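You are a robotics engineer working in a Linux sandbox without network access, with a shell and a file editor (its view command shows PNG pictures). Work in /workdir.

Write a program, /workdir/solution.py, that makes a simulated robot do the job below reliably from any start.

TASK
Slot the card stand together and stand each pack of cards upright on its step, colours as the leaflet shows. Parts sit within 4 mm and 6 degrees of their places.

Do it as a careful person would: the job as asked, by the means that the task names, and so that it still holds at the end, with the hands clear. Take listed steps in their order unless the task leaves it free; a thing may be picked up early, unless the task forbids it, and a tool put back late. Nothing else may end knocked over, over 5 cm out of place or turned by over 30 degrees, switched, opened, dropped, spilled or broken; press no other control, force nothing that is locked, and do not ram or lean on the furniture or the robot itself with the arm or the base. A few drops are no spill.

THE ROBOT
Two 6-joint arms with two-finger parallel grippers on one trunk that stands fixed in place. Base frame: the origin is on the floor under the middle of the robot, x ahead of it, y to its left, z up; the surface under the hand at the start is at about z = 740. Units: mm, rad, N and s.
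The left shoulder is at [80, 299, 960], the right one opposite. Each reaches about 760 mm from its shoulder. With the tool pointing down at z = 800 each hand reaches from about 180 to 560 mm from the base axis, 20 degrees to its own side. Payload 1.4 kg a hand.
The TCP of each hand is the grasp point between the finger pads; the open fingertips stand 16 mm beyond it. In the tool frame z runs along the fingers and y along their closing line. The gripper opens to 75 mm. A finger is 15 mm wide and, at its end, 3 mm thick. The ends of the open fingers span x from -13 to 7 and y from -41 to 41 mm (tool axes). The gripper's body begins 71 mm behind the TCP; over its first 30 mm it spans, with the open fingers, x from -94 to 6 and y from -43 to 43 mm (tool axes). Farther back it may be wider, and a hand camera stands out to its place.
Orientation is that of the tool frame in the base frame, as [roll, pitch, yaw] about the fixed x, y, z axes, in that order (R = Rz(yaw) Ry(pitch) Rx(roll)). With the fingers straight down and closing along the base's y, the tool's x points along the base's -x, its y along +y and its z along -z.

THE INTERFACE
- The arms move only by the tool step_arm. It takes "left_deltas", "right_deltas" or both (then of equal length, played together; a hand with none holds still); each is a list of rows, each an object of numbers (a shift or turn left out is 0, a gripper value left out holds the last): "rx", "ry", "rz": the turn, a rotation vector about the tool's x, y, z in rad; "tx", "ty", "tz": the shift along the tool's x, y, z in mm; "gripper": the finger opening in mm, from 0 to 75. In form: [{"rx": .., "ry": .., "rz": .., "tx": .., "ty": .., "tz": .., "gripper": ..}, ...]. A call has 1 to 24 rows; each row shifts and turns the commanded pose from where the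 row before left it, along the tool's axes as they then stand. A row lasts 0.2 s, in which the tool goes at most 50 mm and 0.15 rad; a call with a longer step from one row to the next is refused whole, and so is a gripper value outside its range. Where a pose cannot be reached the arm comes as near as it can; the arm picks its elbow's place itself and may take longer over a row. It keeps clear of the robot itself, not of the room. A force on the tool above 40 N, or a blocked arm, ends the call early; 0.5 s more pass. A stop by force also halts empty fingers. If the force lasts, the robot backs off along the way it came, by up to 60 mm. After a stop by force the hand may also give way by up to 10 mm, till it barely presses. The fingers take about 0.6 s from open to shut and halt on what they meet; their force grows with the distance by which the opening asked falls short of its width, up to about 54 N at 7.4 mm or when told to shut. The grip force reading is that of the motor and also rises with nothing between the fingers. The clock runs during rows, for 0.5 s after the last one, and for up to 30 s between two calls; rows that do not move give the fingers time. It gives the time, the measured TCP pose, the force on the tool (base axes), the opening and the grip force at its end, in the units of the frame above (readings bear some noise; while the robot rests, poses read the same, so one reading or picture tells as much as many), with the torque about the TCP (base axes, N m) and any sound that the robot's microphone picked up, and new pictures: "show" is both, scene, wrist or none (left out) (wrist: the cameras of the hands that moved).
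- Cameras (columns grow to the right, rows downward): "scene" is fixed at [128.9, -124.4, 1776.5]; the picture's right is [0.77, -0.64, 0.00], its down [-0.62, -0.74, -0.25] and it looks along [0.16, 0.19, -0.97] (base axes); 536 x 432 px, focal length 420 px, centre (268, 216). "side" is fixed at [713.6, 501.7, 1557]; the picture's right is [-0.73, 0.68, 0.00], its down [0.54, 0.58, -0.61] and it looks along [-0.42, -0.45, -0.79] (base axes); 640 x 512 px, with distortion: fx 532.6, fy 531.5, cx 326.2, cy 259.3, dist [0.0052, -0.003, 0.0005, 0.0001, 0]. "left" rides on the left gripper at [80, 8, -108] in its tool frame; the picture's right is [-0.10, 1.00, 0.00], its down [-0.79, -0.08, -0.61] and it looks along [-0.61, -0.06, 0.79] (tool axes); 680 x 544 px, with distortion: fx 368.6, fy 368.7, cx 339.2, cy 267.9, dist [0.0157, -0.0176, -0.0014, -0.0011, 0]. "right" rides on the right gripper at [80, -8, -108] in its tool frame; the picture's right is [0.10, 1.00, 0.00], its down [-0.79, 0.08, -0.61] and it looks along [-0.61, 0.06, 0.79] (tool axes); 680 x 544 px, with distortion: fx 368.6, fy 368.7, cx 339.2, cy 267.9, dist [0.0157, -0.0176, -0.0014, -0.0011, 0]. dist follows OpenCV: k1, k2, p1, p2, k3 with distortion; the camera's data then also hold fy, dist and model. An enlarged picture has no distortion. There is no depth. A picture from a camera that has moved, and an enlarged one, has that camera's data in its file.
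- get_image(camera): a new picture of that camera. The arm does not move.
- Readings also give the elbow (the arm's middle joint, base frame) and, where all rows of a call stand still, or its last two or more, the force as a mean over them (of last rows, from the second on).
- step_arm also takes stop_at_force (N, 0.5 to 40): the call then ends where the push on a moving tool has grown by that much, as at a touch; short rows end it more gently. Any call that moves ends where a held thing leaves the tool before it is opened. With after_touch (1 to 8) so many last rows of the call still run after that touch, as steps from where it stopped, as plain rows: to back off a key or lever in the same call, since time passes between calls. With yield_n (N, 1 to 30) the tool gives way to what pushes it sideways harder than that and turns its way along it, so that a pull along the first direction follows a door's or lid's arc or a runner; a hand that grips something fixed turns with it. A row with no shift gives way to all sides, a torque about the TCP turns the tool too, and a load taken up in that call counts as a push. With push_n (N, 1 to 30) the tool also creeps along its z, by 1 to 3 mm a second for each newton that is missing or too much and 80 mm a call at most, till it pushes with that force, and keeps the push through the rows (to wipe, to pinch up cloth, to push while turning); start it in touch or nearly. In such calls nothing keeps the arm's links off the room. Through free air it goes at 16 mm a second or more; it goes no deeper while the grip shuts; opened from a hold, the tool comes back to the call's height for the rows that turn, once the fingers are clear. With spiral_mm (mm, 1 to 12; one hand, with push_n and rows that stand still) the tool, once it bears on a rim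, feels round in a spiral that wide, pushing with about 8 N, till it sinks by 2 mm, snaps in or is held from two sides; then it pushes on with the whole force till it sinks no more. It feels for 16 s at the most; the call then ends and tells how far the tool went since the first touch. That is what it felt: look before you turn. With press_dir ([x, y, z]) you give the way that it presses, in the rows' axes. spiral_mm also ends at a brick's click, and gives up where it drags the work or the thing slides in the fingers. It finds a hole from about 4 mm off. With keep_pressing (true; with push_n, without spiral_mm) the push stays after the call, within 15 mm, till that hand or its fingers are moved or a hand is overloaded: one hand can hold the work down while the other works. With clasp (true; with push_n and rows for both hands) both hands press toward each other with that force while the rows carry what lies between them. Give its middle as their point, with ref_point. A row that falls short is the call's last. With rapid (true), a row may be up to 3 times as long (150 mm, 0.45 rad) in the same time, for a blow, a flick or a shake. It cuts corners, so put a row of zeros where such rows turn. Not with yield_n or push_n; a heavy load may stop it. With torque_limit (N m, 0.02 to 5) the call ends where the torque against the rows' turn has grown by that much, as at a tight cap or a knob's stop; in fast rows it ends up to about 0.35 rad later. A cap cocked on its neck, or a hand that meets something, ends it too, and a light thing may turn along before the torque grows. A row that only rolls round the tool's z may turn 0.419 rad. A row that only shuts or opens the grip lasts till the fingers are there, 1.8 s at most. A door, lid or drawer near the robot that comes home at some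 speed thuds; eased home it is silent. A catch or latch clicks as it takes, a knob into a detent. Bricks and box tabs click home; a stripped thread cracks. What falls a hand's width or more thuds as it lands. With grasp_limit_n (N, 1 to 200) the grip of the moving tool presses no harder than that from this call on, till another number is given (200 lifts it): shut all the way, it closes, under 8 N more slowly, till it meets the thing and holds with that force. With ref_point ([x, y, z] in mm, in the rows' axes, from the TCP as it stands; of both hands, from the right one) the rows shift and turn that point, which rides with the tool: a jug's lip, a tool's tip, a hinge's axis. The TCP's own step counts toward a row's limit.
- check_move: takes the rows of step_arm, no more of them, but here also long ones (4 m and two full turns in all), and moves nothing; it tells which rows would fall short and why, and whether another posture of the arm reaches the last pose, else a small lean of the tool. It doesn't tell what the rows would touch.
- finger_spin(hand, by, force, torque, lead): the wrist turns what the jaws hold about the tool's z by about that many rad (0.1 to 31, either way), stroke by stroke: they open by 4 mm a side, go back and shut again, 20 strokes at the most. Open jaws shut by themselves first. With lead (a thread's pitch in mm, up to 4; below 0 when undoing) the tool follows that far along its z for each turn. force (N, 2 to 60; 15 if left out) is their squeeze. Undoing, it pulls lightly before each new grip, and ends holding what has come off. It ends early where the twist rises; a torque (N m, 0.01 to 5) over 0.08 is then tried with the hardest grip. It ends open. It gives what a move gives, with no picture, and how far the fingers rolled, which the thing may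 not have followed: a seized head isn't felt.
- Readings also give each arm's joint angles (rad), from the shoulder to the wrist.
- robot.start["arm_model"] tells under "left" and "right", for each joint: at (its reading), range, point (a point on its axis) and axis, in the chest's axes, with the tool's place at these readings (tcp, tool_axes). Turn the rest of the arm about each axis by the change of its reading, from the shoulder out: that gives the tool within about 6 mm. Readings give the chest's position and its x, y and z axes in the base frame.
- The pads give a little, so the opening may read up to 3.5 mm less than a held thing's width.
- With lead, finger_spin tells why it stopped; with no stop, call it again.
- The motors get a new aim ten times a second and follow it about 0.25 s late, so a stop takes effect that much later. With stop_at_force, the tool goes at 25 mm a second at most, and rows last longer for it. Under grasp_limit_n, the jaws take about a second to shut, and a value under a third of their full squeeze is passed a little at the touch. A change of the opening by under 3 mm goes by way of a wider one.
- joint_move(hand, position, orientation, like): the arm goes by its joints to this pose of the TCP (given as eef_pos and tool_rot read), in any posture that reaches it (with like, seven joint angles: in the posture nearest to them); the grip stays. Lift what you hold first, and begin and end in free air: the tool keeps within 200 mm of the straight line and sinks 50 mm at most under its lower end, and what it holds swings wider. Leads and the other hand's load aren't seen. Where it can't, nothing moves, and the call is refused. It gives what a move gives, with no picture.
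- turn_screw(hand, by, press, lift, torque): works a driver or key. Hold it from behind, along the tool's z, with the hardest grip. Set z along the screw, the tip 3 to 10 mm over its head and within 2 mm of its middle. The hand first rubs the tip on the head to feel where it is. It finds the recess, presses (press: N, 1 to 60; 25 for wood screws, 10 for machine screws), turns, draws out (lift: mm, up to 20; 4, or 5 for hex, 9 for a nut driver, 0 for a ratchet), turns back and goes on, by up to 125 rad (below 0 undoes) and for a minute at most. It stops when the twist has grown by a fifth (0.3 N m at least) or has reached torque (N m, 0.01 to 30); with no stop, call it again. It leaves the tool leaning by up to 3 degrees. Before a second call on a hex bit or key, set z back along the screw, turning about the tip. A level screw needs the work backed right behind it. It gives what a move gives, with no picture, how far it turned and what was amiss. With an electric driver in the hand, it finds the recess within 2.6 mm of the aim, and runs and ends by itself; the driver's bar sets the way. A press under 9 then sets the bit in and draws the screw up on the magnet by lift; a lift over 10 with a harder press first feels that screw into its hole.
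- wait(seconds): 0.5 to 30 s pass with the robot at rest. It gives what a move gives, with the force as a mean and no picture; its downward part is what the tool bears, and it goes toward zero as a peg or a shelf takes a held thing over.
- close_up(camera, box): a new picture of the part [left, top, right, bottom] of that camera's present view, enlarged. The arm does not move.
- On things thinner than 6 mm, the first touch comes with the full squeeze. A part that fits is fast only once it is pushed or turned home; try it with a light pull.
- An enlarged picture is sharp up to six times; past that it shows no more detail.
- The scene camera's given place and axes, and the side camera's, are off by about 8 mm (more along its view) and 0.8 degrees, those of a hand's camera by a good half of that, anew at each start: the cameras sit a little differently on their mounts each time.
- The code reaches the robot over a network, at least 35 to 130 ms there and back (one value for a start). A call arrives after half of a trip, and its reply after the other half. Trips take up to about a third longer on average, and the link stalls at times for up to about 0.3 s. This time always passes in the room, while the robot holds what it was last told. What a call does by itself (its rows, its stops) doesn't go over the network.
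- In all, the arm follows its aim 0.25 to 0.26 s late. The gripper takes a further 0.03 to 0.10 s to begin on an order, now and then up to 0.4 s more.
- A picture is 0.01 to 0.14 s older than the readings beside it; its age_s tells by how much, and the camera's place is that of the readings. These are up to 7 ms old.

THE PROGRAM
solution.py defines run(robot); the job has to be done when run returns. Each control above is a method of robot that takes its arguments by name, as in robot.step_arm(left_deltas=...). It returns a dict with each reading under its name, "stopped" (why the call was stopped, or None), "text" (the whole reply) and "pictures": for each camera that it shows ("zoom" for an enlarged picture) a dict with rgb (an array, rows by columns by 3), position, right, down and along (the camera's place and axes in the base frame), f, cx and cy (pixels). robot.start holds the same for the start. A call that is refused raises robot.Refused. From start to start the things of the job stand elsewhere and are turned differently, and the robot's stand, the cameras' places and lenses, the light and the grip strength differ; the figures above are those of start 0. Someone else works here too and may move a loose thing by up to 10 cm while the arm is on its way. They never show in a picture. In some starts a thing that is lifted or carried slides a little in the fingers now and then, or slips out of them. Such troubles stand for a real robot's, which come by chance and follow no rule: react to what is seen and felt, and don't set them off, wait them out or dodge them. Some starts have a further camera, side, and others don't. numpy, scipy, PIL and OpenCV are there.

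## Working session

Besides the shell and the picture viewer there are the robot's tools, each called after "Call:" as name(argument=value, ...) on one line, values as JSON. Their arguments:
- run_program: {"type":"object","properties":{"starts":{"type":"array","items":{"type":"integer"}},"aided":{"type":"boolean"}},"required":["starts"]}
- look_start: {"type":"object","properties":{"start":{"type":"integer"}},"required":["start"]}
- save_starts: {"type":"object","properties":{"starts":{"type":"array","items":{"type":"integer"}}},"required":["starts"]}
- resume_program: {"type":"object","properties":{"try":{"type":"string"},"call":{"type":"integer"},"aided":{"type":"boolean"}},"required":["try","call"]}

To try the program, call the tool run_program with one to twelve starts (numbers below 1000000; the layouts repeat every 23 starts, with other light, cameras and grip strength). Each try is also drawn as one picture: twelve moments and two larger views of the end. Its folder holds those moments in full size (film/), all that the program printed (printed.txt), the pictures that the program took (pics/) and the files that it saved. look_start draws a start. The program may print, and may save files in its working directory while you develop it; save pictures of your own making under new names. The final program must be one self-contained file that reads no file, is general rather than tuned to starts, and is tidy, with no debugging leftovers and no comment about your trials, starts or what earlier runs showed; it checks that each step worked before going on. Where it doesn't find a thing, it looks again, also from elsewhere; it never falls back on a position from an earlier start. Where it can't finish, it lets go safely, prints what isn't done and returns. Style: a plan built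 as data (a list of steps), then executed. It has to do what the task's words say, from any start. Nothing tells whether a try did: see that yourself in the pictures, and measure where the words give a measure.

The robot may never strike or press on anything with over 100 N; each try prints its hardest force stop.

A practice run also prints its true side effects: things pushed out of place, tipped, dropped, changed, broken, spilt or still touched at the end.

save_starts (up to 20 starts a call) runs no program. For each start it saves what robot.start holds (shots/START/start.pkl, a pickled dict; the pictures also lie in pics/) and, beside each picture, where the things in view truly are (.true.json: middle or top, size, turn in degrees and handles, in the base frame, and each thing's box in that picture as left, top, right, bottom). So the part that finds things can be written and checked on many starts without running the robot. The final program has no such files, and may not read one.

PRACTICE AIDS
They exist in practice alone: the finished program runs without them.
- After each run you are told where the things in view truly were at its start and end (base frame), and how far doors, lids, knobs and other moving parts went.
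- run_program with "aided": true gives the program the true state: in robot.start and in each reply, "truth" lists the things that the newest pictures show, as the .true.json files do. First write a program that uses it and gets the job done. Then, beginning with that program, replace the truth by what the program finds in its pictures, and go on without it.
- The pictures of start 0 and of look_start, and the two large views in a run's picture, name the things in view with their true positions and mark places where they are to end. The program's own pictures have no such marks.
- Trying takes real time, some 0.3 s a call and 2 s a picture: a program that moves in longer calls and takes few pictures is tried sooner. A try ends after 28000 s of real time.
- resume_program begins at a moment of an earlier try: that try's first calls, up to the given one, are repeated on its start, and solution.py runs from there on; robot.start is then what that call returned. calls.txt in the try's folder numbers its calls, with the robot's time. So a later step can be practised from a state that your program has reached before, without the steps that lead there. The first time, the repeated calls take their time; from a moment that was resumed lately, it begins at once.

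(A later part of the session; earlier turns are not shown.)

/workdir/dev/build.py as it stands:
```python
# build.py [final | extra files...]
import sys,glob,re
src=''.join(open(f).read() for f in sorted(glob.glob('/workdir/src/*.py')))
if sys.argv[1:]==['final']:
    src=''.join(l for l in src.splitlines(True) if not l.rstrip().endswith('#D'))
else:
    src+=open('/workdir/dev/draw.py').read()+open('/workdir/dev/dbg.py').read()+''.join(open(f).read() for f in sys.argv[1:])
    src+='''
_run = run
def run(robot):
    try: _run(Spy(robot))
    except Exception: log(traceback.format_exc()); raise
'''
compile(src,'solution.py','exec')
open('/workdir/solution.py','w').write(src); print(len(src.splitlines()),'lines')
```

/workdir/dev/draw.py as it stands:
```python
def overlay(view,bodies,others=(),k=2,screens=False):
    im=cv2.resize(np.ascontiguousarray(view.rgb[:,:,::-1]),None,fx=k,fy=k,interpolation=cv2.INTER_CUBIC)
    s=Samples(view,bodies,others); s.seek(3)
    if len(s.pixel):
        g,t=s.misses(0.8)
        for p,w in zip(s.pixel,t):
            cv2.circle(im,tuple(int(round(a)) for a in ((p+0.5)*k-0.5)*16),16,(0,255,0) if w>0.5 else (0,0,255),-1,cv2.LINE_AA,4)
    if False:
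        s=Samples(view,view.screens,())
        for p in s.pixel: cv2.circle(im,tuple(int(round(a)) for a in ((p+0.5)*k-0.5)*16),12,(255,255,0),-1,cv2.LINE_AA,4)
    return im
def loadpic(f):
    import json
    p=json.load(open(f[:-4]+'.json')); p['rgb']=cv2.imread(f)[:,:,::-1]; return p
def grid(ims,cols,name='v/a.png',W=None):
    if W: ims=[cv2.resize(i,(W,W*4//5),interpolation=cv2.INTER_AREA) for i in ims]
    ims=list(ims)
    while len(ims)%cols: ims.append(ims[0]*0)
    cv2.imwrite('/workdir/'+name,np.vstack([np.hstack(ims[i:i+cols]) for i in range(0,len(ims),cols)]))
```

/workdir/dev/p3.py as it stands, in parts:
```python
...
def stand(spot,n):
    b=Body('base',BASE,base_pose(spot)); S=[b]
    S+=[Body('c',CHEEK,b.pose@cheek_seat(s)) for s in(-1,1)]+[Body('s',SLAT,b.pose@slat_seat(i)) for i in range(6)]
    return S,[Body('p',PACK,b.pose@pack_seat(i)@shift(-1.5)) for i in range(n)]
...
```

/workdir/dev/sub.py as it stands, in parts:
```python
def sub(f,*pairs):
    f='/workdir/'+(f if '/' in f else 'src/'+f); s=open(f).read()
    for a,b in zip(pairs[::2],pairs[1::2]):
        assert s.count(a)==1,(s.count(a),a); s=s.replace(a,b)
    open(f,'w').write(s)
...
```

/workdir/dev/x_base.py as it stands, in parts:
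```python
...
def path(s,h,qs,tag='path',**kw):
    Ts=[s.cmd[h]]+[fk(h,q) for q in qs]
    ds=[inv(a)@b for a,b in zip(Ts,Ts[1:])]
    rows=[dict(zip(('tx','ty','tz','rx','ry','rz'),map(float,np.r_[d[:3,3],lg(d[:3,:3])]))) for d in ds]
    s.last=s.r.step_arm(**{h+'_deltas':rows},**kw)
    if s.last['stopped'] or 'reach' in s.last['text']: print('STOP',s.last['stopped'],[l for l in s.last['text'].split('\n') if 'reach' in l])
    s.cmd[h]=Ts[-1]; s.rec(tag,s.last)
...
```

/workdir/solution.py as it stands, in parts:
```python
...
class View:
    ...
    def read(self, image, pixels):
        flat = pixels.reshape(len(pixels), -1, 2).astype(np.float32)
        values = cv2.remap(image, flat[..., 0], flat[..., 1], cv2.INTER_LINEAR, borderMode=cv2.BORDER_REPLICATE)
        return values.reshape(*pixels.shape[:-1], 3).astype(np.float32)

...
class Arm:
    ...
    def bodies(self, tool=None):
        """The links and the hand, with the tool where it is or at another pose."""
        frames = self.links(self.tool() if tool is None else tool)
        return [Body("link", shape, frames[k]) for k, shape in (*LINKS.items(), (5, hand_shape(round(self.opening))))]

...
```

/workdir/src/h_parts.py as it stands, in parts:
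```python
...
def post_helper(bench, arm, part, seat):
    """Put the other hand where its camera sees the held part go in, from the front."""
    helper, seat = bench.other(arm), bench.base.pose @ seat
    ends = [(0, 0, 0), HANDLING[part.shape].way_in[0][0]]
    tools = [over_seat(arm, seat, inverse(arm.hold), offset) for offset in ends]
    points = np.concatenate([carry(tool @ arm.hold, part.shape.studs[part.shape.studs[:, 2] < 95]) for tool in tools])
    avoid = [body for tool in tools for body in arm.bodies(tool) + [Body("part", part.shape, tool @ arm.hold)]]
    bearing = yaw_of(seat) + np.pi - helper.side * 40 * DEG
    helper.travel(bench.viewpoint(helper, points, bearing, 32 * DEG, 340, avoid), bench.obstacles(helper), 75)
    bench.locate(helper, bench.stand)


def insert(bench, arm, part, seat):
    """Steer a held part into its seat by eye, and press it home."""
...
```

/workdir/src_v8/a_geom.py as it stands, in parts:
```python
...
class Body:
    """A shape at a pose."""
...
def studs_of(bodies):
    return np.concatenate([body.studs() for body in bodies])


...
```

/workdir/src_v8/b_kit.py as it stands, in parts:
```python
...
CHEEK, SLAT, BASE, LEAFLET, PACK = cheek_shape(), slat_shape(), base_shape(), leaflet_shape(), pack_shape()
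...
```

View /workdir/v/m1.png

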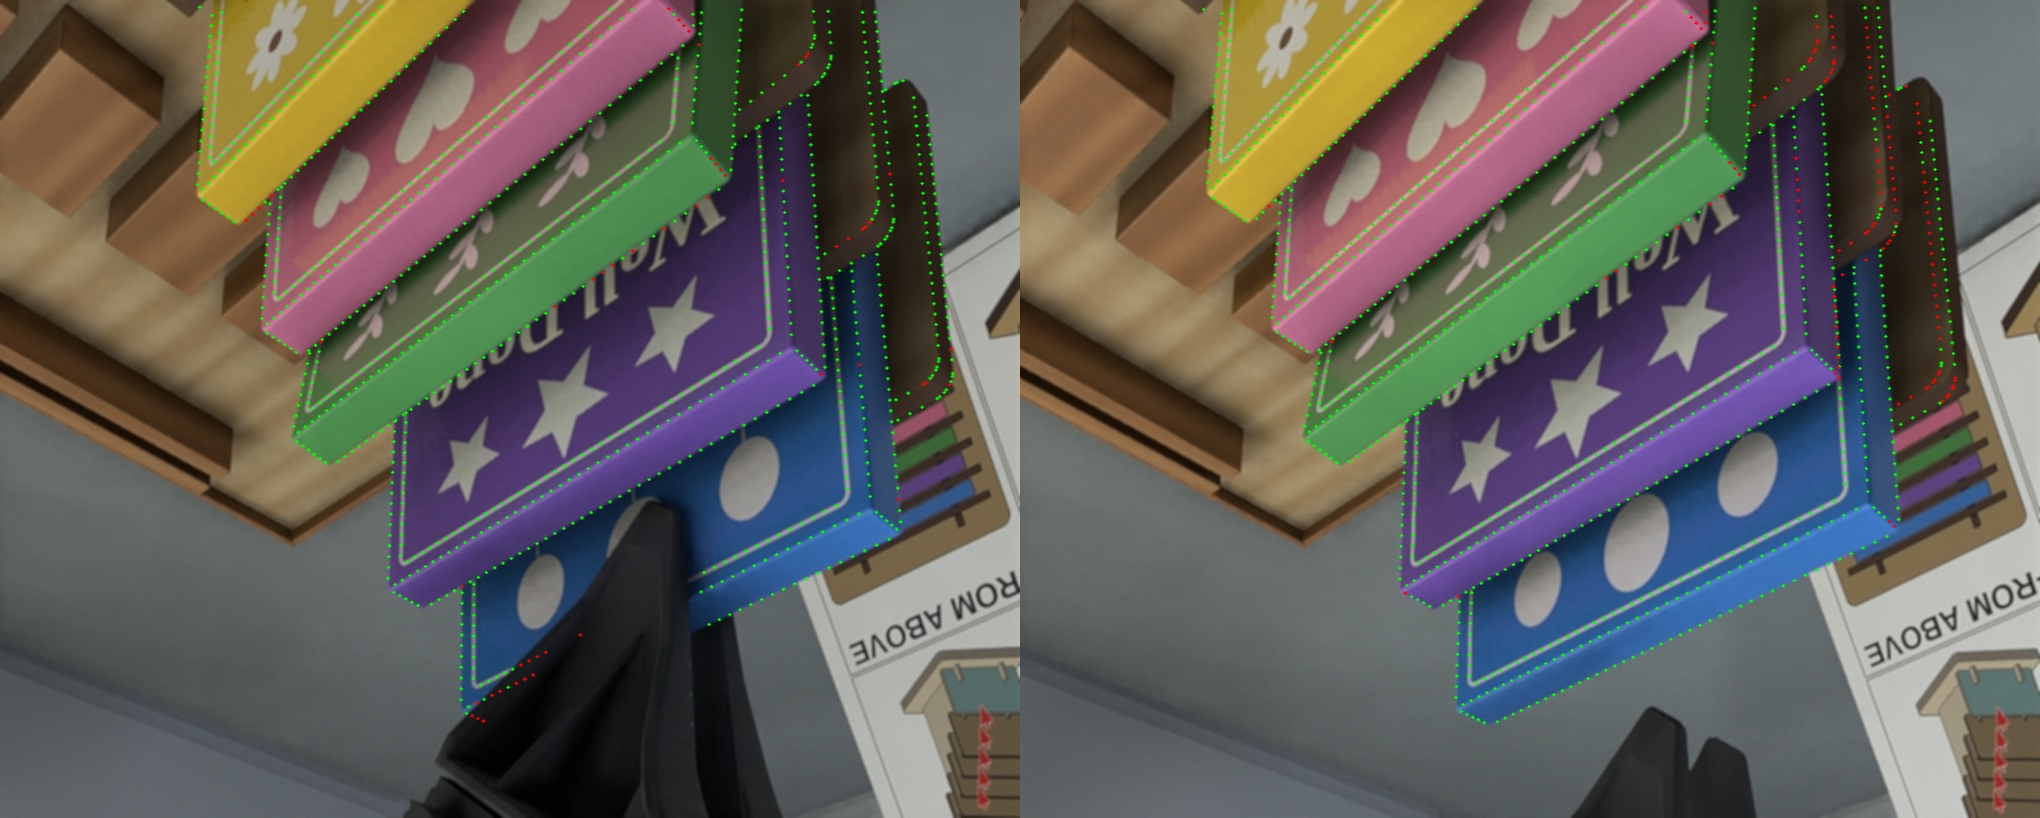

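```bash
cd /workdir && cat src/f_bench.py; sed -n 1,140p src/e_arm.py
```

```text
# ---------------------------------------------------------------- knowing where things are

def grid_places(xs, ys):
    return np.stack(np.meshgrid(xs, ys, 0.0), -1).reshape(-1, 3)


def on_table(group, mm, degrees):
    """The play of a group that may slide and turn on a level surface."""
    return Play(group, shift(*group[0].pose[:3, 3]), (mm, mm, 0.01), (0.001, 0.001, degrees))


class Bench:
    """The robot and what it knows of the things on the table."""

    def __init__(self, robot):
        self.arms = [Arm(robot, "left"), Arm(robot, "right")]
        self.scene = Camera(robot, "scene")
        self.groups = kit()
        self.stand, self.base = self.groups["stand"], self.groups["stand"][0]
        self.holders = {part: (group, inverse(group[0].pose) @ part.pose)
                        for group in self.groups.values() for part in group[1:]}
        self.found, self.just_found = [], []
        self.overviews, self.jobs = [], {}

    def other(self, arm):
        return self.arms[arm is self.arms[0]]

    def arm_beside(self, group):
        return self.arms[int(group[0].pose[1, 3] < self.base.pose[1, 3])]

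    def things(self, *but):
        return [body for group in self.found for body in group if body not in but]

    def has_fallen(self, arm, part):
        return part is not arm.held and part not in self.things()

    def places(self, part, seat):
        """The groups that have a place for a part, each with the part's pose there."""
        return [(group, group[0].pose @ place) for group, place in (self.holders[part], (self.stand, seat))]

    def stand_ins(self):
        """Bodies in the places where a part that has slipped out may be standing."""
        return [Body(part.name, part.shape, frame) for jobs in self.jobs.values() for arm, part, seat in jobs
                if self.has_fallen(arm, part) for _, frame in self.places(part, seat)]

    def obstacles(self, arm):
        other = self.other(arm)
        unknown = [UNSEEN] if len(self.found) < len(self.groups) else self.stand_ins()
        return FIXTURES + unknown + self.things() + other.bodies() + ([other.held] if other.held else [])

    def park(self, *arms):
        """Draw the given arms, or both, back from the table."""
        for arm in arms or self.arms:
            tool = shift(250, 460 * arm.side, 1070 if arm.held else 1030) @ rot_z(0.5 * arm.side) @ rot_y(-0.35) @ DOWN
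            if np.linalg.norm(arm.posture(tool) - arm.joints) > 0.15:
                arm.travel(tool, self.obstacles(arm))

    def lookouts(self):
        """Cameras to seek with, one after the other, each with the places it overlooks and its doubt in degrees."""
        self.park()
        yield self.scene, grid_places(np.arange(240, 900, 8.0), np.arange(-520, 521, 8.0)), 0.8
        for arm, y in product([arm for arm in self.arms if not arm.held], (80, 300)):
            places = grid_places(np.arange(330, 670, 6.0), arm.side * np.arange(y - 130, y + 130, 6.0))
            self.park(self.other(arm))
            arm.travel(self.viewpoint(arm, places + (0, 0, TABLE), np.pi, 50 * DEG, 560), self.obstacles(arm), 75)
            yield arm, places, arm.calibration.guess(arm.joints)[1][3:].max() / DEG

    def find(self, group):
        """Seek a group all over the table: from above, and failing that with the hands."""
        home, things = poses(group), self.things(*group)
        yaws = (np.arange(-180, 180, 5) if group is self.stand else np.arange(-48, 49, 4)) * DEG
        for camera, places, tilt in self.lookouts():
            others = things + [body for arm in self.arms if arm is not camera for body in arm.bodies()]
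            whole, results = camera.look(), [(0, home)]
            places = places[whole.shows(places + (0, 0, TABLE + 10), others)]
            places = places[room(places[:, None] + (0, 0, TABLE + 10), things) > 50]
            for move in sweep(whole, group, places, yaws) if len(places) else ():
                put(group, move @ home)
                view = camera.look(studs_of(group))
                if group == [self.base]:
                    self.face_base(view)
                lens = Play([view], shift(*group[0].pose[:3, 3]), (0.01, 0.01, 12), (tilt, tilt, 0.001))
                share, = match([view], group, [on_table(group, 6, 3)], [lens], others, least=250)
                results.append((share, poses(group)))
                if share > CLEAR_MATCH:
                    break
            share, frames = max(results, key=lambda result: result[0])
            put(group, frames if share > FAIR_MATCH else home)
            if share > FAIR_MATCH:
                self.found = [known for known in self.found if known is not group] + [group]
                self.just_found.append(group)
                return
        raise Trouble(f"the {group[0].name} is not to be seen")

    def face_base(self, view):
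        """Of the base's four like-looking turns, take the one whose slots lie on the dark ones in the view."""
        floors = [(x, y, 0) for front, back in TABS for x in np.arange(front + 2, back - 1) for y in (-45, 45)]
        home, results = self.base.pose, []
        for quarter in range(4):
            self.base.pose = home @ rot_z(quarter * np.pi / 2)
            search([view], [self.base], on_table(self.stand, 6, 3))
            results.append((view.read(view.tone, view.project(carry(self.base.pose, floors))).mean(), self.base.pose))
        self.base.pose = min(results, key=lambda result: result[0])[1]

    def survey(self):
        """Find everything from above, and tell from that how the scene camera truly sits."""
        leaflet, groups = self.groups["leaflet"], [self.groups["pack tray"], self.groups["slat tray"], self.stand]
        for group in (leaflet, *groups):
            self.find(group)
        self.park()
        self.overviews = [self.scene.look(studs_of(group)) for group in groups]
        lens = Play([self.scene, *self.overviews], shift(*self.base.pose[:3, 3]), (0.01, 0.01, 12), (0.8, 0.8, 0.001))
        match(self.overviews, self.things(*leaflet), [on_table(group, 2, 1) for group in groups], [lens], judged=groups)

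    def colour_of(self, part):
        """The colour of a pack's plain top, or of a slat's faces."""
        levels = [(0, 90.2)] if part.shape is PACK else [(x, z) for x in (-3.2, 3.2) for z in range(30, 82, 5)]
        points = [(x, y, z) for x, z in levels for y in range(-55, 56, 5)]
        return colour(self.overviews, carry(part.pose, points), self.things())

    def viewpoint(self, arm, points, bearing, height, distance, avoid=None):
        """A tool pose from which the hand's camera sees the points, near a given bearing, height angle and distance."""
        middle = (points.min(0) + points.max(0)) / 2
        strays = RANDOM.normal(size=(1500, 4)) * RANDOM.uniform(0, 1.6, (1500, 1))
        strays = strays[np.argsort(np.linalg.norm(strays, axis=1))]
        view = arm.camera.whole
        view.riders = arm.riders(75)
        obstacles = FIXTURES + self.things() + avoid if avoid else self.obstacles(arm)
        for around, above, away, roll in (bearing, height, distance, 0) + strays * (18 * DEG, 10 * DEG, 45, 25 * DEG):
            view.pose = (shift(*middle) @ rot_z(around) @ rot_y(-np.pi / 2 - above) @ shift(z=-away)
                         @ rot_z(roll - np.pi / 2) @ rot_x(-15 * DEG))
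            tool = view.pose @ inverse(arm.mount)
            if (arm.slack(tool) > 0.18 and arm.room(tool, obstacles, 75) > 50
                    and len(view.shows(points, ())) > 0.85 * len(points)):
                log('   viewpoint', arm.name, round(around / DEG), round(above / DEG), round(away), round(roll / DEG))  #D
                return tool
        raise Trouble(f"the {arm.name} hand finds no place to look from")

    def look_over(self, arm, group, part=None):
        """Look at a group, or a part of it, from a distance, which teaches the arm where it truly is."""
        points = (part or group[0]).studs()
        home = shoulder(arm.side) - points.mean(0)
        arm.travel(self.viewpoint(arm, points, np.arctan2(home[1], home[0]), 55 * DEG, 380), self.obstacles(arm), 75)
        return self.locate(arm, group)

    def fit_mount(self, arm):
        """Find where the hand's camera sits by the look of its own fingers."""
        views, hands = [], []
        for index, opening in enumerate((18, 44, 75)):
            arm.grip(opening)
            shape = hand_shape(round(arm.opening, 1))
            views.append(arm.look(carry(arm.tool(), shape.edges[:, :2].reshape(-1, 3)), 35))
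            apart = arm.mount @ shift(3000 * index) @ inverse(arm.mount)
            views[-1].pose, views[-1].riders = apart @ arm.mount, []
            hands.append(Body("fingers", Shape(box(-60, -59, 0, 1, -90, -89), edges=shape.edges), apart))
        if match(views, hands, [Play(views, arm.mount, (3, 3, 7), 0.0001)])[0] < FAIR_MATCH:
            raise Trouble(f"the {arm.name} camera does not see its fingers")
        log('   mount', arm.name, (views[0].pose - arm.mount)[:3, 3])  #D
        arm.mount = views[0].pose

    def locate(self, arm, group, part=None, slid=1.0):
        """Tell from the hand's own camera where the tool is with respect to a group, and how a part stands in it.

        A doubtful result means that the group has been moved, unless it has only just been found there.
        """
        view, singled = arm.look(), [[part]] if part else []
        doubt = arm.calibration.guess(arm.joints)[1]
        hand = Play([view], arm.tool(), doubt[:3] + 1.5, doubt[3:] / DEG + 0.3)
        loose = [hand, on_table(group, slid, slid / 2)] + [on_table(single, 1.0, 0.5) for single in singled]
        tight = [on_table(known, 1.0, 0.4) for known in self.found if known is not group]
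        bodies = self.things(*self.groups["leaflet"])
        home = poses(bodies)
        shares = match([view], bodies, loose, tight, self.other(arm).bodies(), [group] + singled)
        surprise = np.linalg.norm(twist(inverse(arm.tool()) @ view.pose @ inverse(arm.mount)) / hand.sigma)
        log('   located', arm.name, 'moved', twist(inverse(arm.tool()) @ view.pose @ inverse(arm.mount)) / SIX, 'prior', hand.sigma / SIX, np.array(shares))  #D
        doubtful = (shares[0] < GOOD_MATCH or surprise > 3.5) and group not in self.just_found
        if doubtful or min(shares) < FAIR_MATCH:
            put(bodies, home)
            raise Lost(group, part if shares[0] > GOOD_MATCH else None)
        arm.saw_itself(view, hand.doubt)
        return view


# ---------------------------------------------------------------- cameras and arms

class Trouble(Exception):
    """A step did not go as planned."""


class Lost(Trouble):
    """A group of things, or a part of it, is not where it was."""

    def __init__(self, group, part=None):
        super().__init__(f"the {(part or group[0]).name} is not where it should be")
        self.group = group


class Slipped(Trouble):
    """A held body has left the fingers."""

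    def __init__(self, body):
        super().__init__(f"the {body.name} slipped out of the fingers")
        self.body = body


class Camera:
    """One of the robot's cameras. Its pose is the best guess of where it truly is."""

    def __init__(self, robot, name):
        self.robot, self.name = robot, name
        self.whole = View(robot.start["pictures"][name])
        self.pose = self.whole.given.copy()

    def look(self, points=None, border=12):
        """A new picture, enlarged round the points if there are any."""
        self.whole.pose, size = self.pose, self.whole.size
        share = 1.0
        if points is not None:
            pixels = np.clip(self.whole.project(points), 0, size)
            low, high = pixels.min(0) - border, pixels.max(0) + border
            share = max(((high - low) / size).max(), 0.17)
        if share > 0.85:
            view = View(self.robot.get_image(camera=self.name)["pictures"][self.name])
        else:
            first = np.clip((low + high - share * size) / 2, 0, (1 - share) * size)
            frame = [int(value) for value in (*first, *(first + share * size))]
            view = View(self.robot.close_up(camera=self.name, box=frame)["pictures"]["zoom"])
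        view.pose = self.pose.copy()
        return view


class Calibration:
    """How far the tool truly lies from its reading: a Gaussian process over postures, taught by the hand's camera."""
    JOINT_OFFSETS = np.array([1.0, 1.0, 1.0, 2.2, 2.2, 2.2]) * DEG
    JOINT_GIVE = np.array([0.3, 0.5, 0.5, 0.8, 0.8, 0.5]) * DEG
    WORLD = np.array([14, 14, 3, 0.3 * DEG, 0.3 * DEG, 0.8 * DEG])
    MOUNT = np.array([1.5, 1.5, 1.5, 0.4 * DEG, 0.4 * DEG, 0.4 * DEG])
    NOISE = np.array([1.5, 1.5, 1.0, 0.25 * DEG, 0.25 * DEG, 0.25 * DEG])

    def __init__(self, side):
        self.side, self.marks = side, []

    def causes(self, joints):
        frame, moves = shift(-450, 0, -TABLE) @ forward(self.side, joints), jacobian(self.side, joints)
        back = frame[:3, :3].T
        world = np.block([[back, back @ np.cross(np.eye(3), frame[:3, 3]).T], [0 * back, back]])
        steady = np.c_[moves * self.JOINT_OFFSETS, world * self.WORLD, np.diag(self.MOUNT)]
        return joints, steady, moves * self.JOINT_GIVE

    def links(self, joints, steady, local):
        """How the error at one posture goes together with those at the marks."""
        postures, steadies, locals_ = self.marked
        nearness = np.exp(-np.sum((postures - joints) ** 2, 1))[:, None, None]
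        return steady @ np.concatenate(steadies).T + local @ np.concatenate(nearness * locals_).T

    def learn(self, joints, error, doubt):
        self.marks = [mark for mark in self.marks if np.linalg.norm(mark[0][0] - joints) > 0.1]
        self.marks.append((self.causes(joints), error, self.NOISE + 2 * doubt))
        causes, errors, noises = zip(*self.marks)
        self.marked, self.errors = list(map(np.array, zip(*causes))), np.ravel(errors)
        links = np.vstack([self.links(*cause) for cause in causes])
        self.weights = np.linalg.inv(links + np.diag(np.ravel(noises) ** 2))

    def guess(self, joints):
        """The likeliest error at a posture, along the tool's axes, and the doubt about it."""
        here = self.causes(joints)
        variance = np.sum(np.hstack(here[1:]) ** 2, 1)
        if not self.marks:
            return np.zeros(6), np.sqrt(variance)
        links = self.links(*here)
        gain = links @ self.weights
        return gain @ self.errors, np.sqrt(variance - np.sum(gain * links, 1))


class Arm:
    """One arm. Postures are in the terms of its readings; tool poses are where the tool truly is.

    Its grasp is the tool's pose on a part as it was planned; its hold is the part's pose in the tool as last seen.
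    """
    STICTION = np.array([0.007, 0.024, -0.012, -0.013, 0.013, 0.011])
    STIFFNESS = np.array([80e3, 80e3, 80e3, 10e3, 10e3, 10e3])
    STRIDE, SWING, ROWS, MOST_SAG = 36.0, 0.13, 24, 0.06

    def __init__(self, robot, name):
        self.robot, self.name, self.side = robot, name, 1 if name == "left" else -1
        self.note(robot.start)
        self.aim, self.sag = self.joints.copy(), np.zeros(6)
        self.camera = Camera(robot, name)
        self.mount = inverse(forward(self.side, self.joints)) @ self.camera.pose
        self.calibration, self.residue, self.drift = Calibration(self.side), np.eye(4), np.eye(4)
        self.shut, self.grasp, self.held, self.hold = False, None, None, None

    def note(self, reply):
        axes = Rotation.from_euler("xyz", reply[self.name + "_tool_rot"]).as_matrix()
        self.joints = backward(self.side, pose(axes, reply[self.name + "_eef_pos"]))
        self.opening = float(reply[self.name + "_grip_width"])
        self.force = np.array(reply[self.name + "_contact_force"])

    def correction(self, joints):
        return untwist(self.calibration.guess(joints)[0]) @ self.residue

    def tool(self):
        return forward(self.side, self.joints) @ self.correction(self.joints)

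    def posture(self, tool):
        joints = backward(self.side, tool)
        for _ in range(3):
            joints = backward(self.side, tool @ inverse(self.correction(joints)))
        return joints

    def rough_postures(self, tools):
        """A quick estimate of the posture for a tool pose, or for each of an array of them."""
        return backward(self.side, self.drift @ tools)

    def slack(self, tools):
        return leeway(self.rough_postures(tools))

    def links(self, tools):
        """The links' frames for a tool pose, or for an array of them."""
        frames = link_frames(self.side, self.rough_postures(tools))
        return [frame + tools - frames[-1] for frame in frames]
```

```bash
cd /workdir && cp -r src src_v9 && cat dev/sub.py && python3 - <<'E'
exec(open('/workdir/dev/sub.py').read())
p='/workdir/src/h_parts.py'
s=open(p).read()
old='''    avoid = [body for tool in tools for body in arm.bodies(tool) + [Body("part", part.shape, tool @ arm.hold)]]
'''
new='''    if part.shape is PACK:
        points = np.r_[points, studs_of(bench.stand[1:])[::8]]
'''+old
assert s.count(old)==1
open(p,'w').write(s.replace(old,new))
E
cat dev/all.sh; grep -n "studs" src/a_geom.py src/b_kit.py; python3 dev/build.py; python3 - <<'E'
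import sys; sys.path.insert(0,'/workdir')
import solution as S
for n in 'BASE CHEEK SLAT PACK'.split(): print(n, len(getattr(S,n).studs), getattr(S,n).low, getattr(S,n).high)
E
```

```text
def sub(f,*pairs):
    f='/workdir/'+(f if '/' in f else 'src/'+f); s=open(f).read()
    for a,b in zip(pairs[::2],pairs[1::2]):
        assert s.count(a)==1,(s.count(a),a); s=s.replace(a,b)
    open(f,'w').write(s)
def cut(f,a,b,new):
    f='/workdir/'+(f if '/' in f else 'src/'+f); s=open(f).read(); i=s.index(a); j=s.index(b,i) if b else len(s)
    open(f,'w').write(s[:i]+new+s[j:])
(OMP_NUM_THREADS=1 python3 dev/fake.py 0 1 2 3 4 5 6 7 8 9 10 11 > v/f1.txt & OMP_NUM_THREADS=1 python3 dev/fake.py 12 13 14 15 16 17 18 19 20 21 22 > v/f2.txt; wait; cat v/f1.txt v/f2.txt | cut -c1-220)
src/a_geom.py:165:    """A rigid thing made of prisms. Its edges are sought in pictures; its studs stand for it in tests for room.
src/a_geom.py:176:        studs = np.concatenate([np.linspace(a, b, int(np.linalg.norm(b - a) / pitch) + 2) for a, b in outline[:, :2]])
src/a_geom.py:177:        self.studs = studs[np.unique(np.floor(2.25 * studs / pitch), axis=0, return_index=True)[1]]
src/a_geom.py:190:    def studs(self):
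src/a_geom.py:191:        return carry(self.pose, self.shape.studs)
src/a_geom.py:208:def studs_of(bodies):
src/a_geom.py:209:    return np.concatenate([body.studs() for body in bodies])
1833 lines
BASE 156 [-80.  -85.  -18.5] [80. 85.  0.]
CHEEK 128 [-66.  -3. -12.] [ 66.   3. 169.]
SLAT 78 [ -3. -75.   0.] [ 3. 75. 84.]
PACK 52 [ -6.  -63.3   0.3] [ 6.  63.3 90. ]
```

```bash
cd /workdir && timeout 550 bash dev/all.sh 2>&1 | tail -30; python3 dev/build.py
```

```text
0 28s rows 3883 basemoves 2 0/15 0/15 0/15 0/15 0/15 0/15 0/15 0/25 0/15 0/20 0/25 0/35 0/40 min slack/reach/free [0.32, 0.1, 1.7] cost 4.0 maxchecks 73
1 33s rows 4006 basemoves 2 0/15 0/15 0/15 0/15 0/15 0/20 0/30 0/35 0/15 0/15 0/30 0/35 0/45 min slack/reach/free [0.26, 0.07, 0.9] cost 8.4 maxchecks 102
        rooms pack [33.  25.7  0.9  6.5 15.9 60. ] [ 1.9 60.  45.6 28.2]
2 25s rows 3917 basemoves 2 0/15 0/15 0/15 0/15 0/15 0/15 0/20 0/30 0/15 0/15 0/25 0/35 0/40 min slack/reach/free [0.34, 0.07, 1.8] cost 5.0 maxchecks 104
3 24s rows 3730 basemoves 1 0/15 0/15 0/15 0/15 0/15 0/20 0/30 0/40 0/10 0/15 0/30 0/40 0/45 min slack/reach/free [0.29, 0.06, 0.9] cost 7.9 maxchecks 79
        rooms pack [33.1 25.9  0.9  7.2 16.4 60. ] [ 1.9 60.  45.6 28.2]
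4 21s rows 3729 basemoves 1 0/15 0/15 0/15 0/15 0/15 0/20 0/30 0/40 0/15 0/20 0/30 0/40 0/45 min slack/reach/free [0.36, 0.08, 0.9] cost 6.5 maxchecks 69
        rooms pack [33.2 26.   0.9  8.7 16.5 60. ] [ 1.7 60.  45.5 28.1]
5 30s rows 3813 basemoves 1 0/15 0/15 1/-10 0/-10 0/0 0/5 0/15 0/15 0/15 0/20 0/30 0/35 0/40 min slack/reach/free [0.17, 0.01, 1.7] cost 5.7 maxchecks 92
6 21s rows 3719 basemoves 1 0/15 0/15 0/15 0/15 0/15 0/15 0/20 0/30 0/15 0/15 0/20 0/30 0/40 min slack/reach/free [0.34, 0.07, 1.7] cost 4.0 maxchecks 112
7 21s rows 3731 basemoves 1 0/15 0/15 0/15 0/15 0/15 0/20 0/30 0/35 0/15 0/10 0/20 0/30 0/45 min slack/reach/free [0.31, 0.07, 1.7] cost 5.7 maxchecks 222
8 21s rows 3745 basemoves 1 0/15 0/15 0/15 0/15 0/15 0/20 0/30 0/35 0/15 0/20 0/30 0/40 0/45 min slack/reach/free [0.34, 0.06, 1.7] cost 5.7 maxchecks 79
9 21s rows 3780 basemoves 1 0/15 0/15 0/15 0/15 0/15 0/20 0/25 0/35 0/15 0/20 0/30 0/40 0/50 min slack/reach/free [0.29, 0.08, 1.7] cost 5.9 maxchecks 178
10 26s rows 3978 basemoves 2 0/15 0/20 0/15 0/15 0/20 0/30 0/40 0/45 0/15 0/15 0/25 0/40 0/40 min slack/reach/free [0.2, 0.07, 1.2] cost 8.0 maxchecks 145
        rooms pack [33.1 25.9  1.2  7.2 16.4 60. ] [ 1.9 60.  45.6 28.2]
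11 20s rows 3685 basemoves 1 0/15 0/15 0/15 0/15 0/15 0/15 0/20 0/30 0/15 0/15 0/25 0/30 0/40 min slack/reach/free [0.37, 0.11, 1.8] cost 4.0 maxchecks 115
12 32s rows 3734 basemoves 1 0/15 0/15 0/15 0/15 0/15 0/15 0/20 0/30 0/15 0/15 0/25 0/30 0/40 min slack/reach/free [0.32, 0.07, 1.8] cost 5.4 maxchecks 100
13 36s rows 3724 basemoves 1 0/15 0/20 0/15 0/15 0/20 0/25 0/35 0/45 0/5 0/15 0/25 0/30 0/35 min slack/reach/free [0.14, 0.07, 1.8] cost 9.0 maxchecks 81
14 23s rows 3710 basemoves 1 0/15 0/15 0/15 0/15 0/15 0/15 0/20 0/30 0/15 0/15 0/25 0/30 0/40 min slack/reach/free [0.36, 0.08, 1.8] cost 4.0 maxchecks 169
15 22s rows 3757 basemoves 1 0/15 0/15 0/15 0/15 0/15 0/25 0/30 0/40 0/10 0/15 0/25 0/35 0/45 min slack/reach/free [0.33, 0.07, 1.8] cost 6.2 maxchecks 108
16 23s rows 3968 basemoves 2 0/15 0/15 0/15 0/15 0/15 0/15 0/20 0/30 0/15 0/15 0/25 0/30 0/40 min slack/reach/free [0.36, 0.06, 1.8] cost 4.0 maxchecks 89
17 20s rows 3769 basemoves 1 0/15 0/15 0/15 0/15 0/15 0/20 0/30 0/40 0/20 0/20 0/30 0/40 0/45 min slack/reach/free [0.35, 0.08, 0.9] cost 6.5 maxchecks 128
        rooms pack [33.1 26.   0.9  7.9 16.5 60. ] [ 1.7 60.  45.5 28.1]
18 22s rows 3917 basemoves 2 0/15 0/15 0/15 0/15 0/15 0/15 0/20 0/30 0/15 0/15 0/20 0/30 0/40 min slack/reach/free [0.32, 0.07, 1.7] cost 4.6 maxchecks 152
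19 22s rows 3757 basemoves 1 0/15 0/15 0/15 0/15 0/15 0/20 0/25 0/35 0/15 0/20 0/30 0/35 0/45 min slack/reach/free [0.31, 0.07, 0.9] cost 7.1 maxchecks 78
        rooms pack [33.2 26.   0.9  8.7 17.  60. ] [ 1.7 60.  45.5 28.1]
20 20s rows 3910 basemoves 2 0/15 0/15 0/15 0/15 0/15 0/15 0/20 0/30 0/15 0/15 0/20 0/30 0/40 min slack/reach/free [0.34, 0.08, 1.7] cost 4.0 maxchecks 107
21 19s rows 3938 basemoves 2 0/15 0/15 0/15 0/15 0/15 0/15 0/15 0/25 0/15 0/20 0/25 0/35 0/40 min slack/reach/free [0.33, 0.09, 1.7] cost 4.0 maxchecks 77
22 21s rows 3725 basemoves 1 0/15 0/15 0/15 0/15 0/15 0/15 0/20 0/30 0/15 0/15 0/20 0/30 0/40 min slack/reach/free [0.34, 0.06, 1.7] cost 5.2 maxchecks 93
1833 lines
```

Call:
run_program(starts=[150,138,107,134,120,128], aided=true)

```text
start 150: the program ran to its end; ended at 1137 s after 533 calls; force stops 0; side effects: none; picture: runs/039_start150/film.png
truly, at the start (base frame, mm): card stand base middle [422.0, -7.0, 749.0], turned 161.0 degrees; stepped cheek middle [453.0, 342.0, 838.0], turned -92.0 degrees; stepped cheek middle [485.0, -359.0, 838.0], turned -80.0 degrees; teal name slat middle [349.0, 227.0, 790.0], turned -92.0 degrees; plain slat middle [389.0, 226.0, 790.0], turned -92.0 degrees; plain slat middle [429.0, 224.0, 790.0], turned -92.0 degrees; plain slat middle [469.0, 223.0, 790.0], turned -92.0 degrees; plain slat middle [509.0, 222.0, 790.0], turned -92.0 degrees; plain slat middle [549.0, 220.0, 790.0], turned -92.0 degrees; yellow notecard pack middle [465.0, -245.0, 793.0], turned -80.0 degrees; pink notecard pack middle [562.0, -228.0, 793.0], turned -80.0 degrees; green notecard pack middle [369.0, -262.0, 793.0], turned -80.0 degrees; purple notecard pack middle [417.0,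 -254.0, 793.0], turned -80.0 degrees; blue notecard pack middle [514.0, -237.0, 793.0], turned -80.0 degrees; slat tray middle [450.0, 254.0, 756.0], turned -92.0 degrees; card pack tray middle [471.0, -281.0, 756.0], turned -80.0 degrees
truly, at the end (base frame, mm): card stand base middle [368.0, -8.0, 749.0], turned -88.0 degrees; stepped cheek middle [367.0, 37.0, 837.0], turned -88.0 degrees; stepped cheek middle [370.0, -53.0, 837.0], turned -88.0 degrees; teal name slat middle [316.0, -9.0, 802.0], turned -88.0 degrees; plain slat middle [337.0, -9.0, 828.0], turned -88.0 degrees; plain slat middle [358.0, -8.0, 854.0], turned -88.0 degrees; plain slat middle [379.0, -7.0, 880.0], turned -88.0 degrees; plain slat middle [399.0, -7.0, 906.0], turned -88.0 degrees; plain slat middle [421.0, -6.0, 932.0], turned -88.0 degrees; yellow notecard pack middle [326.0, -11.0, 859.0], turned -88.0 degrees; pink notecard pack middle [346.0, -8.0, 885.0], turned -88.0 degrees; green notecard pack middle [367.0, -8.0, 911.0], turned -88.0 degrees; purple notecard pack middle [388.0, -7.0, 937.0], turned -88.0 degrees; blue notecard pack middle [408.0, -8.0, 963.0], turned -88.0 degrees; card pack tray middle [471.0, -281.0, 756.0], turned -80.0 degrees; slat tray middle [449.0, 254.0, 756.0], turned -92.0 degrees
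The stand is slotted together and every pack stands on its step.

start 138: the program ran to its end; ended at 1411 s after 617 calls; force stops 0; side effects: none; picture: runs/039_start138/film.png
truly, at the start (base frame, mm): card stand base middle [436.0, 74.0, 749.0], turned 85.0 degrees; stepped cheek middle [401.0, 446.0, 838.0], turned -90.0 degrees; stepped cheek middle [399.0, -267.0, 838.0], turned -91.0 degrees; teal name slat middle [302.0, 327.0, 790.0], turned -90.0 degrees; plain slat middle [342.0, 327.0, 790.0], turned -90.0 degrees; plain slat middle [382.0, 327.0, 790.0], turned -90.0 degrees; plain slat middle [422.0, 328.0, 790.0], turned -90.0 degrees; plain slat middle [462.0, 328.0, 790.0], turned -90.0 degrees; plain slat middle [502.0, 328.0, 790.0], turned -90.0 degrees; yellow notecard pack middle [401.0, -151.0, 793.0], turned -91.0 degrees; pink notecard pack middle [498.0, -152.0, 793.0], turned -91.0 degrees; green notecard pack middle [303.0, -150.0, 793.0], turned -91.0 degrees; purple notecard pack middle [352.0, -150.0, 793.0], turned -91.0 degrees; blue notecard pack middle [449.0, -152.0, 793.0], turned -91.0 degrees; card pack tray middle [400.0, -187.0, 756.0], turned -91.0 degrees; slat tray middle [402.0, 358.0, 756.0], turned -90.0 degrees
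truly, at the end (base frame, mm): card stand base middle [350.0, 54.0, 749.0], turned -90.0 degrees; stepped cheek middle [351.0, 99.0, 837.0], turned -90.0 degrees; stepped cheek middle [351.0, 9.0, 837.0], turned -90.0 degrees; teal name slat middle [298.0, 54.0, 802.0], turned -90.0 degrees; plain slat middle [319.0, 54.0, 828.0], turned -90.0 degrees; plain slat middle [340.0, 54.0, 854.0], turned -90.0 degrees; plain slat middle [361.0, 54.0, 880.0], turned -90.0 degrees; plain slat middle [382.0, 54.0, 906.0], turned -90.0 degrees; plain slat middle [403.0, 54.0, 932.0], turned -90.0 degrees; yellow notecard pack middle [309.0, 53.0, 859.0], turned -90.0 degrees; pink notecard pack middle [330.0, 52.0, 885.0], turned -90.0 degrees; green notecard pack middle [352.0, 53.0, 911.0], turned -90.0 degrees; purple notecard pack middle [370.0, 52.0, 937.0], turned -90.0 degrees; blue notecard pack middle [392.0, 53.0, 963.0], turned -90.0 degrees; slat tray middle [401.0, 357.0, 756.0], turned -89.0 degrees; card pack tray middle [400.0, -187.0, 756.0], turned -91.0 degrees
The stand is slotted together and every pack stands on its step.

start 107: the program ran to its end; ended at 1316 s after 570 calls; force stops 0; side effects: none; picture: runs/039_start107/film.png
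truly, at the start (base frame, mm): card stand base middle [465.0, -99.0, 749.0], turned 33.0 degrees; stepped cheek middle [493.0, 257.0, 838.0], turned -92.0 degrees; stepped cheek middle [494.0, -445.0, 838.0], turned -90.0 degrees; teal name slat middle [390.0, 142.0, 790.0], turned -92.0 degrees; plain slat middle [430.0, 141.0, 790.0], turned -92.0 degrees; plain slat middle [470.0, 140.0, 790.0], turned -92.0 degrees; plain slat middle [510.0, 139.0, 790.0], turned -92.0 degrees; plain slat middle [550.0, 138.0, 790.0], turned -92.0 degrees; plain slat middle [590.0, 136.0, 790.0], turned -92.0 degrees; yellow notecard pack middle [493.0, -329.0, 793.0], turned -90.0 degrees; pink notecard pack middle [591.0, -329.0, 793.0], turned -90.0 degrees; green notecard pack middle [395.0, -330.0, 793.0], turned -90.0 degrees; purple notecard pack middle [444.0, -330.0, 793.0], turned -90.0 degrees; blue notecard pack middle [542.0, -329.0, 793.0], turned -90.0 degrees; slat tray middle [491.0, 169.0, 756.0], turned -92.0 degrees; card pack tray middle [493.0, -365.0, 756.0], turned -90.0 degrees
truly, at the end (base frame, mm): card stand base middle [397.0, -64.0, 749.0], turned -90.0 degrees; stepped cheek middle [397.0, -19.0, 837.0], turned -90.0 degrees; stepped cheek middle [398.0, -109.0, 837.0], turned -90.0 degrees; teal name slat middle [345.0, -65.0, 802.0], turned -90.0 degrees; plain slat middle [366.0, -64.0, 828.0], turned -90.0 degrees; plain slat middle [387.0, -64.0, 854.0], turned -90.0 degrees; plain slat middle [408.0, -64.0, 880.0], turned -90.0 degrees; plain slat middle [428.0, -64.0, 906.0], turned -90.0 degrees; plain slat middle [450.0, -64.0, 932.0], turned -90.0 degrees; yellow notecard pack middle [356.0, -65.0, 859.0], turned -90.0 degrees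; pink notecard pack middle [376.0, -65.0, 885.0], turned -90.0 degrees; green notecard pack middle [397.0, -65.0, 911.0], turned -90.0 degrees; purple notecard pack middle [417.0, -64.0, 937.0], turned -90.0 degrees; blue notecard pack middle [438.0, -62.0, 963.0], turned -89.0 degrees; card pack tray middle [493.0, -365.0, 756.0], turned -89.0 degrees
The stand is slotted together and every pack stands on its step.

start 134: the program ran to its end; ended at 1277 s after 553 calls; force stops 0; side effects: none; picture: runs/039_start134/film.png
truly, at the start (base frame, mm): card stand base middle [545.0, 40.0, 749.0], turned -19.0 degrees; stepped cheek middle [500.0, 393.0, 838.0], turned -90.0 degrees; stepped cheek middle [529.0, -314.0, 838.0], turned -73.0 degrees; teal name slat middle [400.0, 275.0, 790.0], turned -90.0 degrees; plain slat middle [440.0, 275.0, 790.0], turned -90.0 degrees; plain slat middle [480.0, 275.0, 790.0], turned -90.0 degrees; plain slat middle [520.0, 275.0, 790.0], turned -90.0 degrees; plain slat middle [560.0, 275.0, 790.0], turned -90.0 degrees; plain slat middle [600.0, 275.0, 790.0], turned -90.0 degrees; yellow notecard pack middle [495.0, -203.0, 793.0], turned -73.0 degrees; pink notecard pack middle [589.0, -175.0, 793.0], turned -73.0 degrees; green notecard pack middle [401.0, -232.0, 793.0], turned -73.0 degrees; purple notecard pack middle [448.0, -218.0, 793.0], turned -73.0 degrees; blue notecard pack middle [542.0, -189.0, 793.0], turned -73.0 degrees; slat tray middle [500.0, 305.0, 756.0], turned -90.0 degrees; card pack tray middle [505.0, -238.0, 756.0], turned -73.0 degrees
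truly, at the end (base frame, mm): card stand base middle [408.0, -4.0, 749.0], turned -89.0 degrees; stepped cheek middle [408.0, 41.0, 837.0], turned -89.0 degrees; stepped cheek middle [408.0, -49.0, 837.0], turned -89.0 degrees; teal name slat middle [355.0, -5.0, 802.0], turned -89.0 degrees; plain slat middle [377.0, -4.0, 828.0], turned -89.0 degrees; plain slat middle [397.0, -4.0, 854.0], turned -89.0 degrees; plain slat middle [419.0, -4.0, 880.0], turned -89.0 degrees; plain slat middle [439.0, -4.0, 906.0], turned -89.0 degrees; plain slat middle [460.0, -4.0, 932.0], turned -89.0 degrees; yellow notecard pack middle [366.0, -6.0, 859.0], turned -89.0 degrees; pink notecard pack middle [387.0, -4.0, 885.0], turned -89.0 degrees; green notecard pack middle [406.0, -6.0, 911.0], turned -89.0 degrees; purple notecard pack middle [429.0, -5.0, 937.0], turned -89.0 degrees; blue notecard pack middle [448.0, -3.0, 963.0], turned -89.0 degrees; slat tray middle [499.0, 305.0, 756.0], turned -90.0 degrees; card pack tray middle [503.0, -238.0, 756.0], turned -73.0 degrees
The stand is slotted together and every pack stands on its step.

start 120: the program ran to its end; ended at 1333 s after 586 calls; force stops 0; side effects: none; picture: runs/039_start120/film.png
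truly, at the start (base frame, mm): card stand base middle [509.0, 69.0, 749.0], turned -161.0 degrees; stepped cheek middle [475.0, 459.0, 838.0], turned -113.0 degrees; stepped cheek middle [457.0, -259.0, 838.0], turned -93.0 degrees; teal name slat middle [338.0, 388.0, 790.0], turned -113.0 degrees; plain slat middle [375.0, 373.0, 790.0], turned -113.0 degrees; plain slat middle [412.0, 357.0, 790.0], turned -113.0 degrees; plain slat middle [448.0, 342.0, 790.0], turned -113.0 degrees; plain slat middle [485.0, 327.0, 790.0], turned -113.0 degrees; plain slat middle [522.0, 311.0, 790.0], turned -113.0 degrees; yellow notecard pack middle [463.0, -143.0, 793.0], turned -93.0 degrees; pink notecard pack middle [561.0, -148.0, 793.0], turned -93.0 degrees; green notecard pack middle [365.0, -138.0, 793.0], turned -93.0 degrees; purple notecard pack middle [414.0, -141.0, 793.0], turned -93.0 degrees; blue notecard pack middle [512.0, -146.0, 793.0], turned -93.0 degrees; slat tray middle [442.0, 377.0, 756.0], turned -113.0 degrees; card pack tray middle [461.0, -179.0, 756.0], turned -93.0 degrees
truly, at the end (base frame, mm): card stand base middle [358.0, 64.0, 749.0], turned -90.0 degrees; stepped cheek middle [358.0, 109.0, 837.0], turned -90.0 degrees; stepped cheek middle [359.0, 19.0, 837.0], turned -90.0 degrees; teal name slat middle [306.0, 64.0, 802.0], turned -90.0 degrees; plain slat middle [327.0, 64.0, 828.0], turned -90.0 degrees; plain slat middle [348.0, 64.0, 854.0], turned -90.0 degrees; plain slat middle [369.0, 64.0, 880.0], turned -90.0 degrees; plain slat middle [390.0, 64.0, 906.0], turned -90.0 degrees; plain slat middle [411.0, 64.0, 932.0], turned -90.0 degrees; yellow notecard pack middle [315.0, 61.0, 859.0], turned -90.0 degrees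; pink notecard pack middle [336.0, 63.0, 885.0], turned -90.0 degrees; green notecard pack middle [359.0, 64.0, 911.0], turned -90.0 degrees; purple notecard pack middle [380.0, 65.0, 937.0], turned -90.0 degrees; blue notecard pack middle [400.0, 63.0, 963.0], turned -89.0 degrees; slat tray middle [441.0, 378.0, 756.0], turned -113.0 degrees
The stand is slotted together and every pack stands on its step.

start 128: the program ran to its end; ended at 1231 s after 560 calls; force stops 0; side effects: none; picture: runs/039_start128/film.png
truly, at the start (base frame, mm): card stand base middle [439.0, -100.0, 749.0], turned -64.0 degrees; stepped cheek middle [500.0, 254.0, 838.0], turned -90.0 degrees; stepped cheek middle [508.0, -469.0, 838.0], turned -85.0 degrees; teal name slat middle [399.0, 136.0, 790.0], turned -90.0 degrees; plain slat middle [439.0, 136.0, 790.0], turned -90.0 degrees; plain slat middle [479.0, 136.0, 790.0], turned -90.0 degrees; plain slat middle [519.0, 135.0, 790.0], turned -90.0 degrees; plain slat middle [559.0, 135.0, 790.0], turned -90.0 degrees; plain slat middle [599.0, 135.0, 790.0], turned -90.0 degrees; yellow notecard pack middle [499.0, -353.0, 793.0], turned -85.0 degrees; pink notecard pack middle [596.0, -345.0, 793.0], turned -85.0 degrees; green notecard pack middle [401.0, -361.0, 793.0], turned -85.0 degrees; purple notecard pack middle [450.0, -357.0, 793.0], turned -85.0 degrees; blue notecard pack middle [547.0, -349.0, 793.0], turned -85.0 degrees; slat tray middle [500.0, 166.0, 756.0], turned -90.0 degrees; card pack tray middle [501.0, -389.0, 756.0], turned -85.0 degrees
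truly, at the end (base frame, mm): card stand base middle [404.0, -74.0, 749.0], turned -90.0 degrees; stepped cheek middle [404.0, -29.0, 837.0], turned -90.0 degrees; stepped cheek middle [404.0, -119.0, 837.0], turned -90.0 degrees; teal name slat middle [352.0, -74.0, 802.0], turned -90.0 degrees; plain slat middle [373.0, -74.0, 828.0], turned -90.0 degrees; plain slat middle [394.0, -74.0, 854.0], turned -90.0 degrees; plain slat middle [415.0, -74.0, 880.0], turned -90.0 degrees; plain slat middle [436.0, -74.0, 906.0], turned -90.0 degrees; plain slat middle [457.0, -74.0, 932.0], turned -90.0 degrees; yellow notecard pack middle [361.0, -74.0, 859.0], turned -90.0 degrees; pink notecard pack middle [384.0, -75.0, 885.0], turned -90.0 degrees; green notecard pack middle [403.0, -75.0, 911.0], turned -90.0 degrees; purple notecard pack middle [424.0, -75.0, 937.0], turned -90.0 degrees; blue notecard pack middle [446.0, -75.0, 963.0], turned -90.0 degrees; card pack tray middle [501.0, -389.0, 756.0], turned -85.0 degrees
The stand is slotted together and every pack stands on its step.
```

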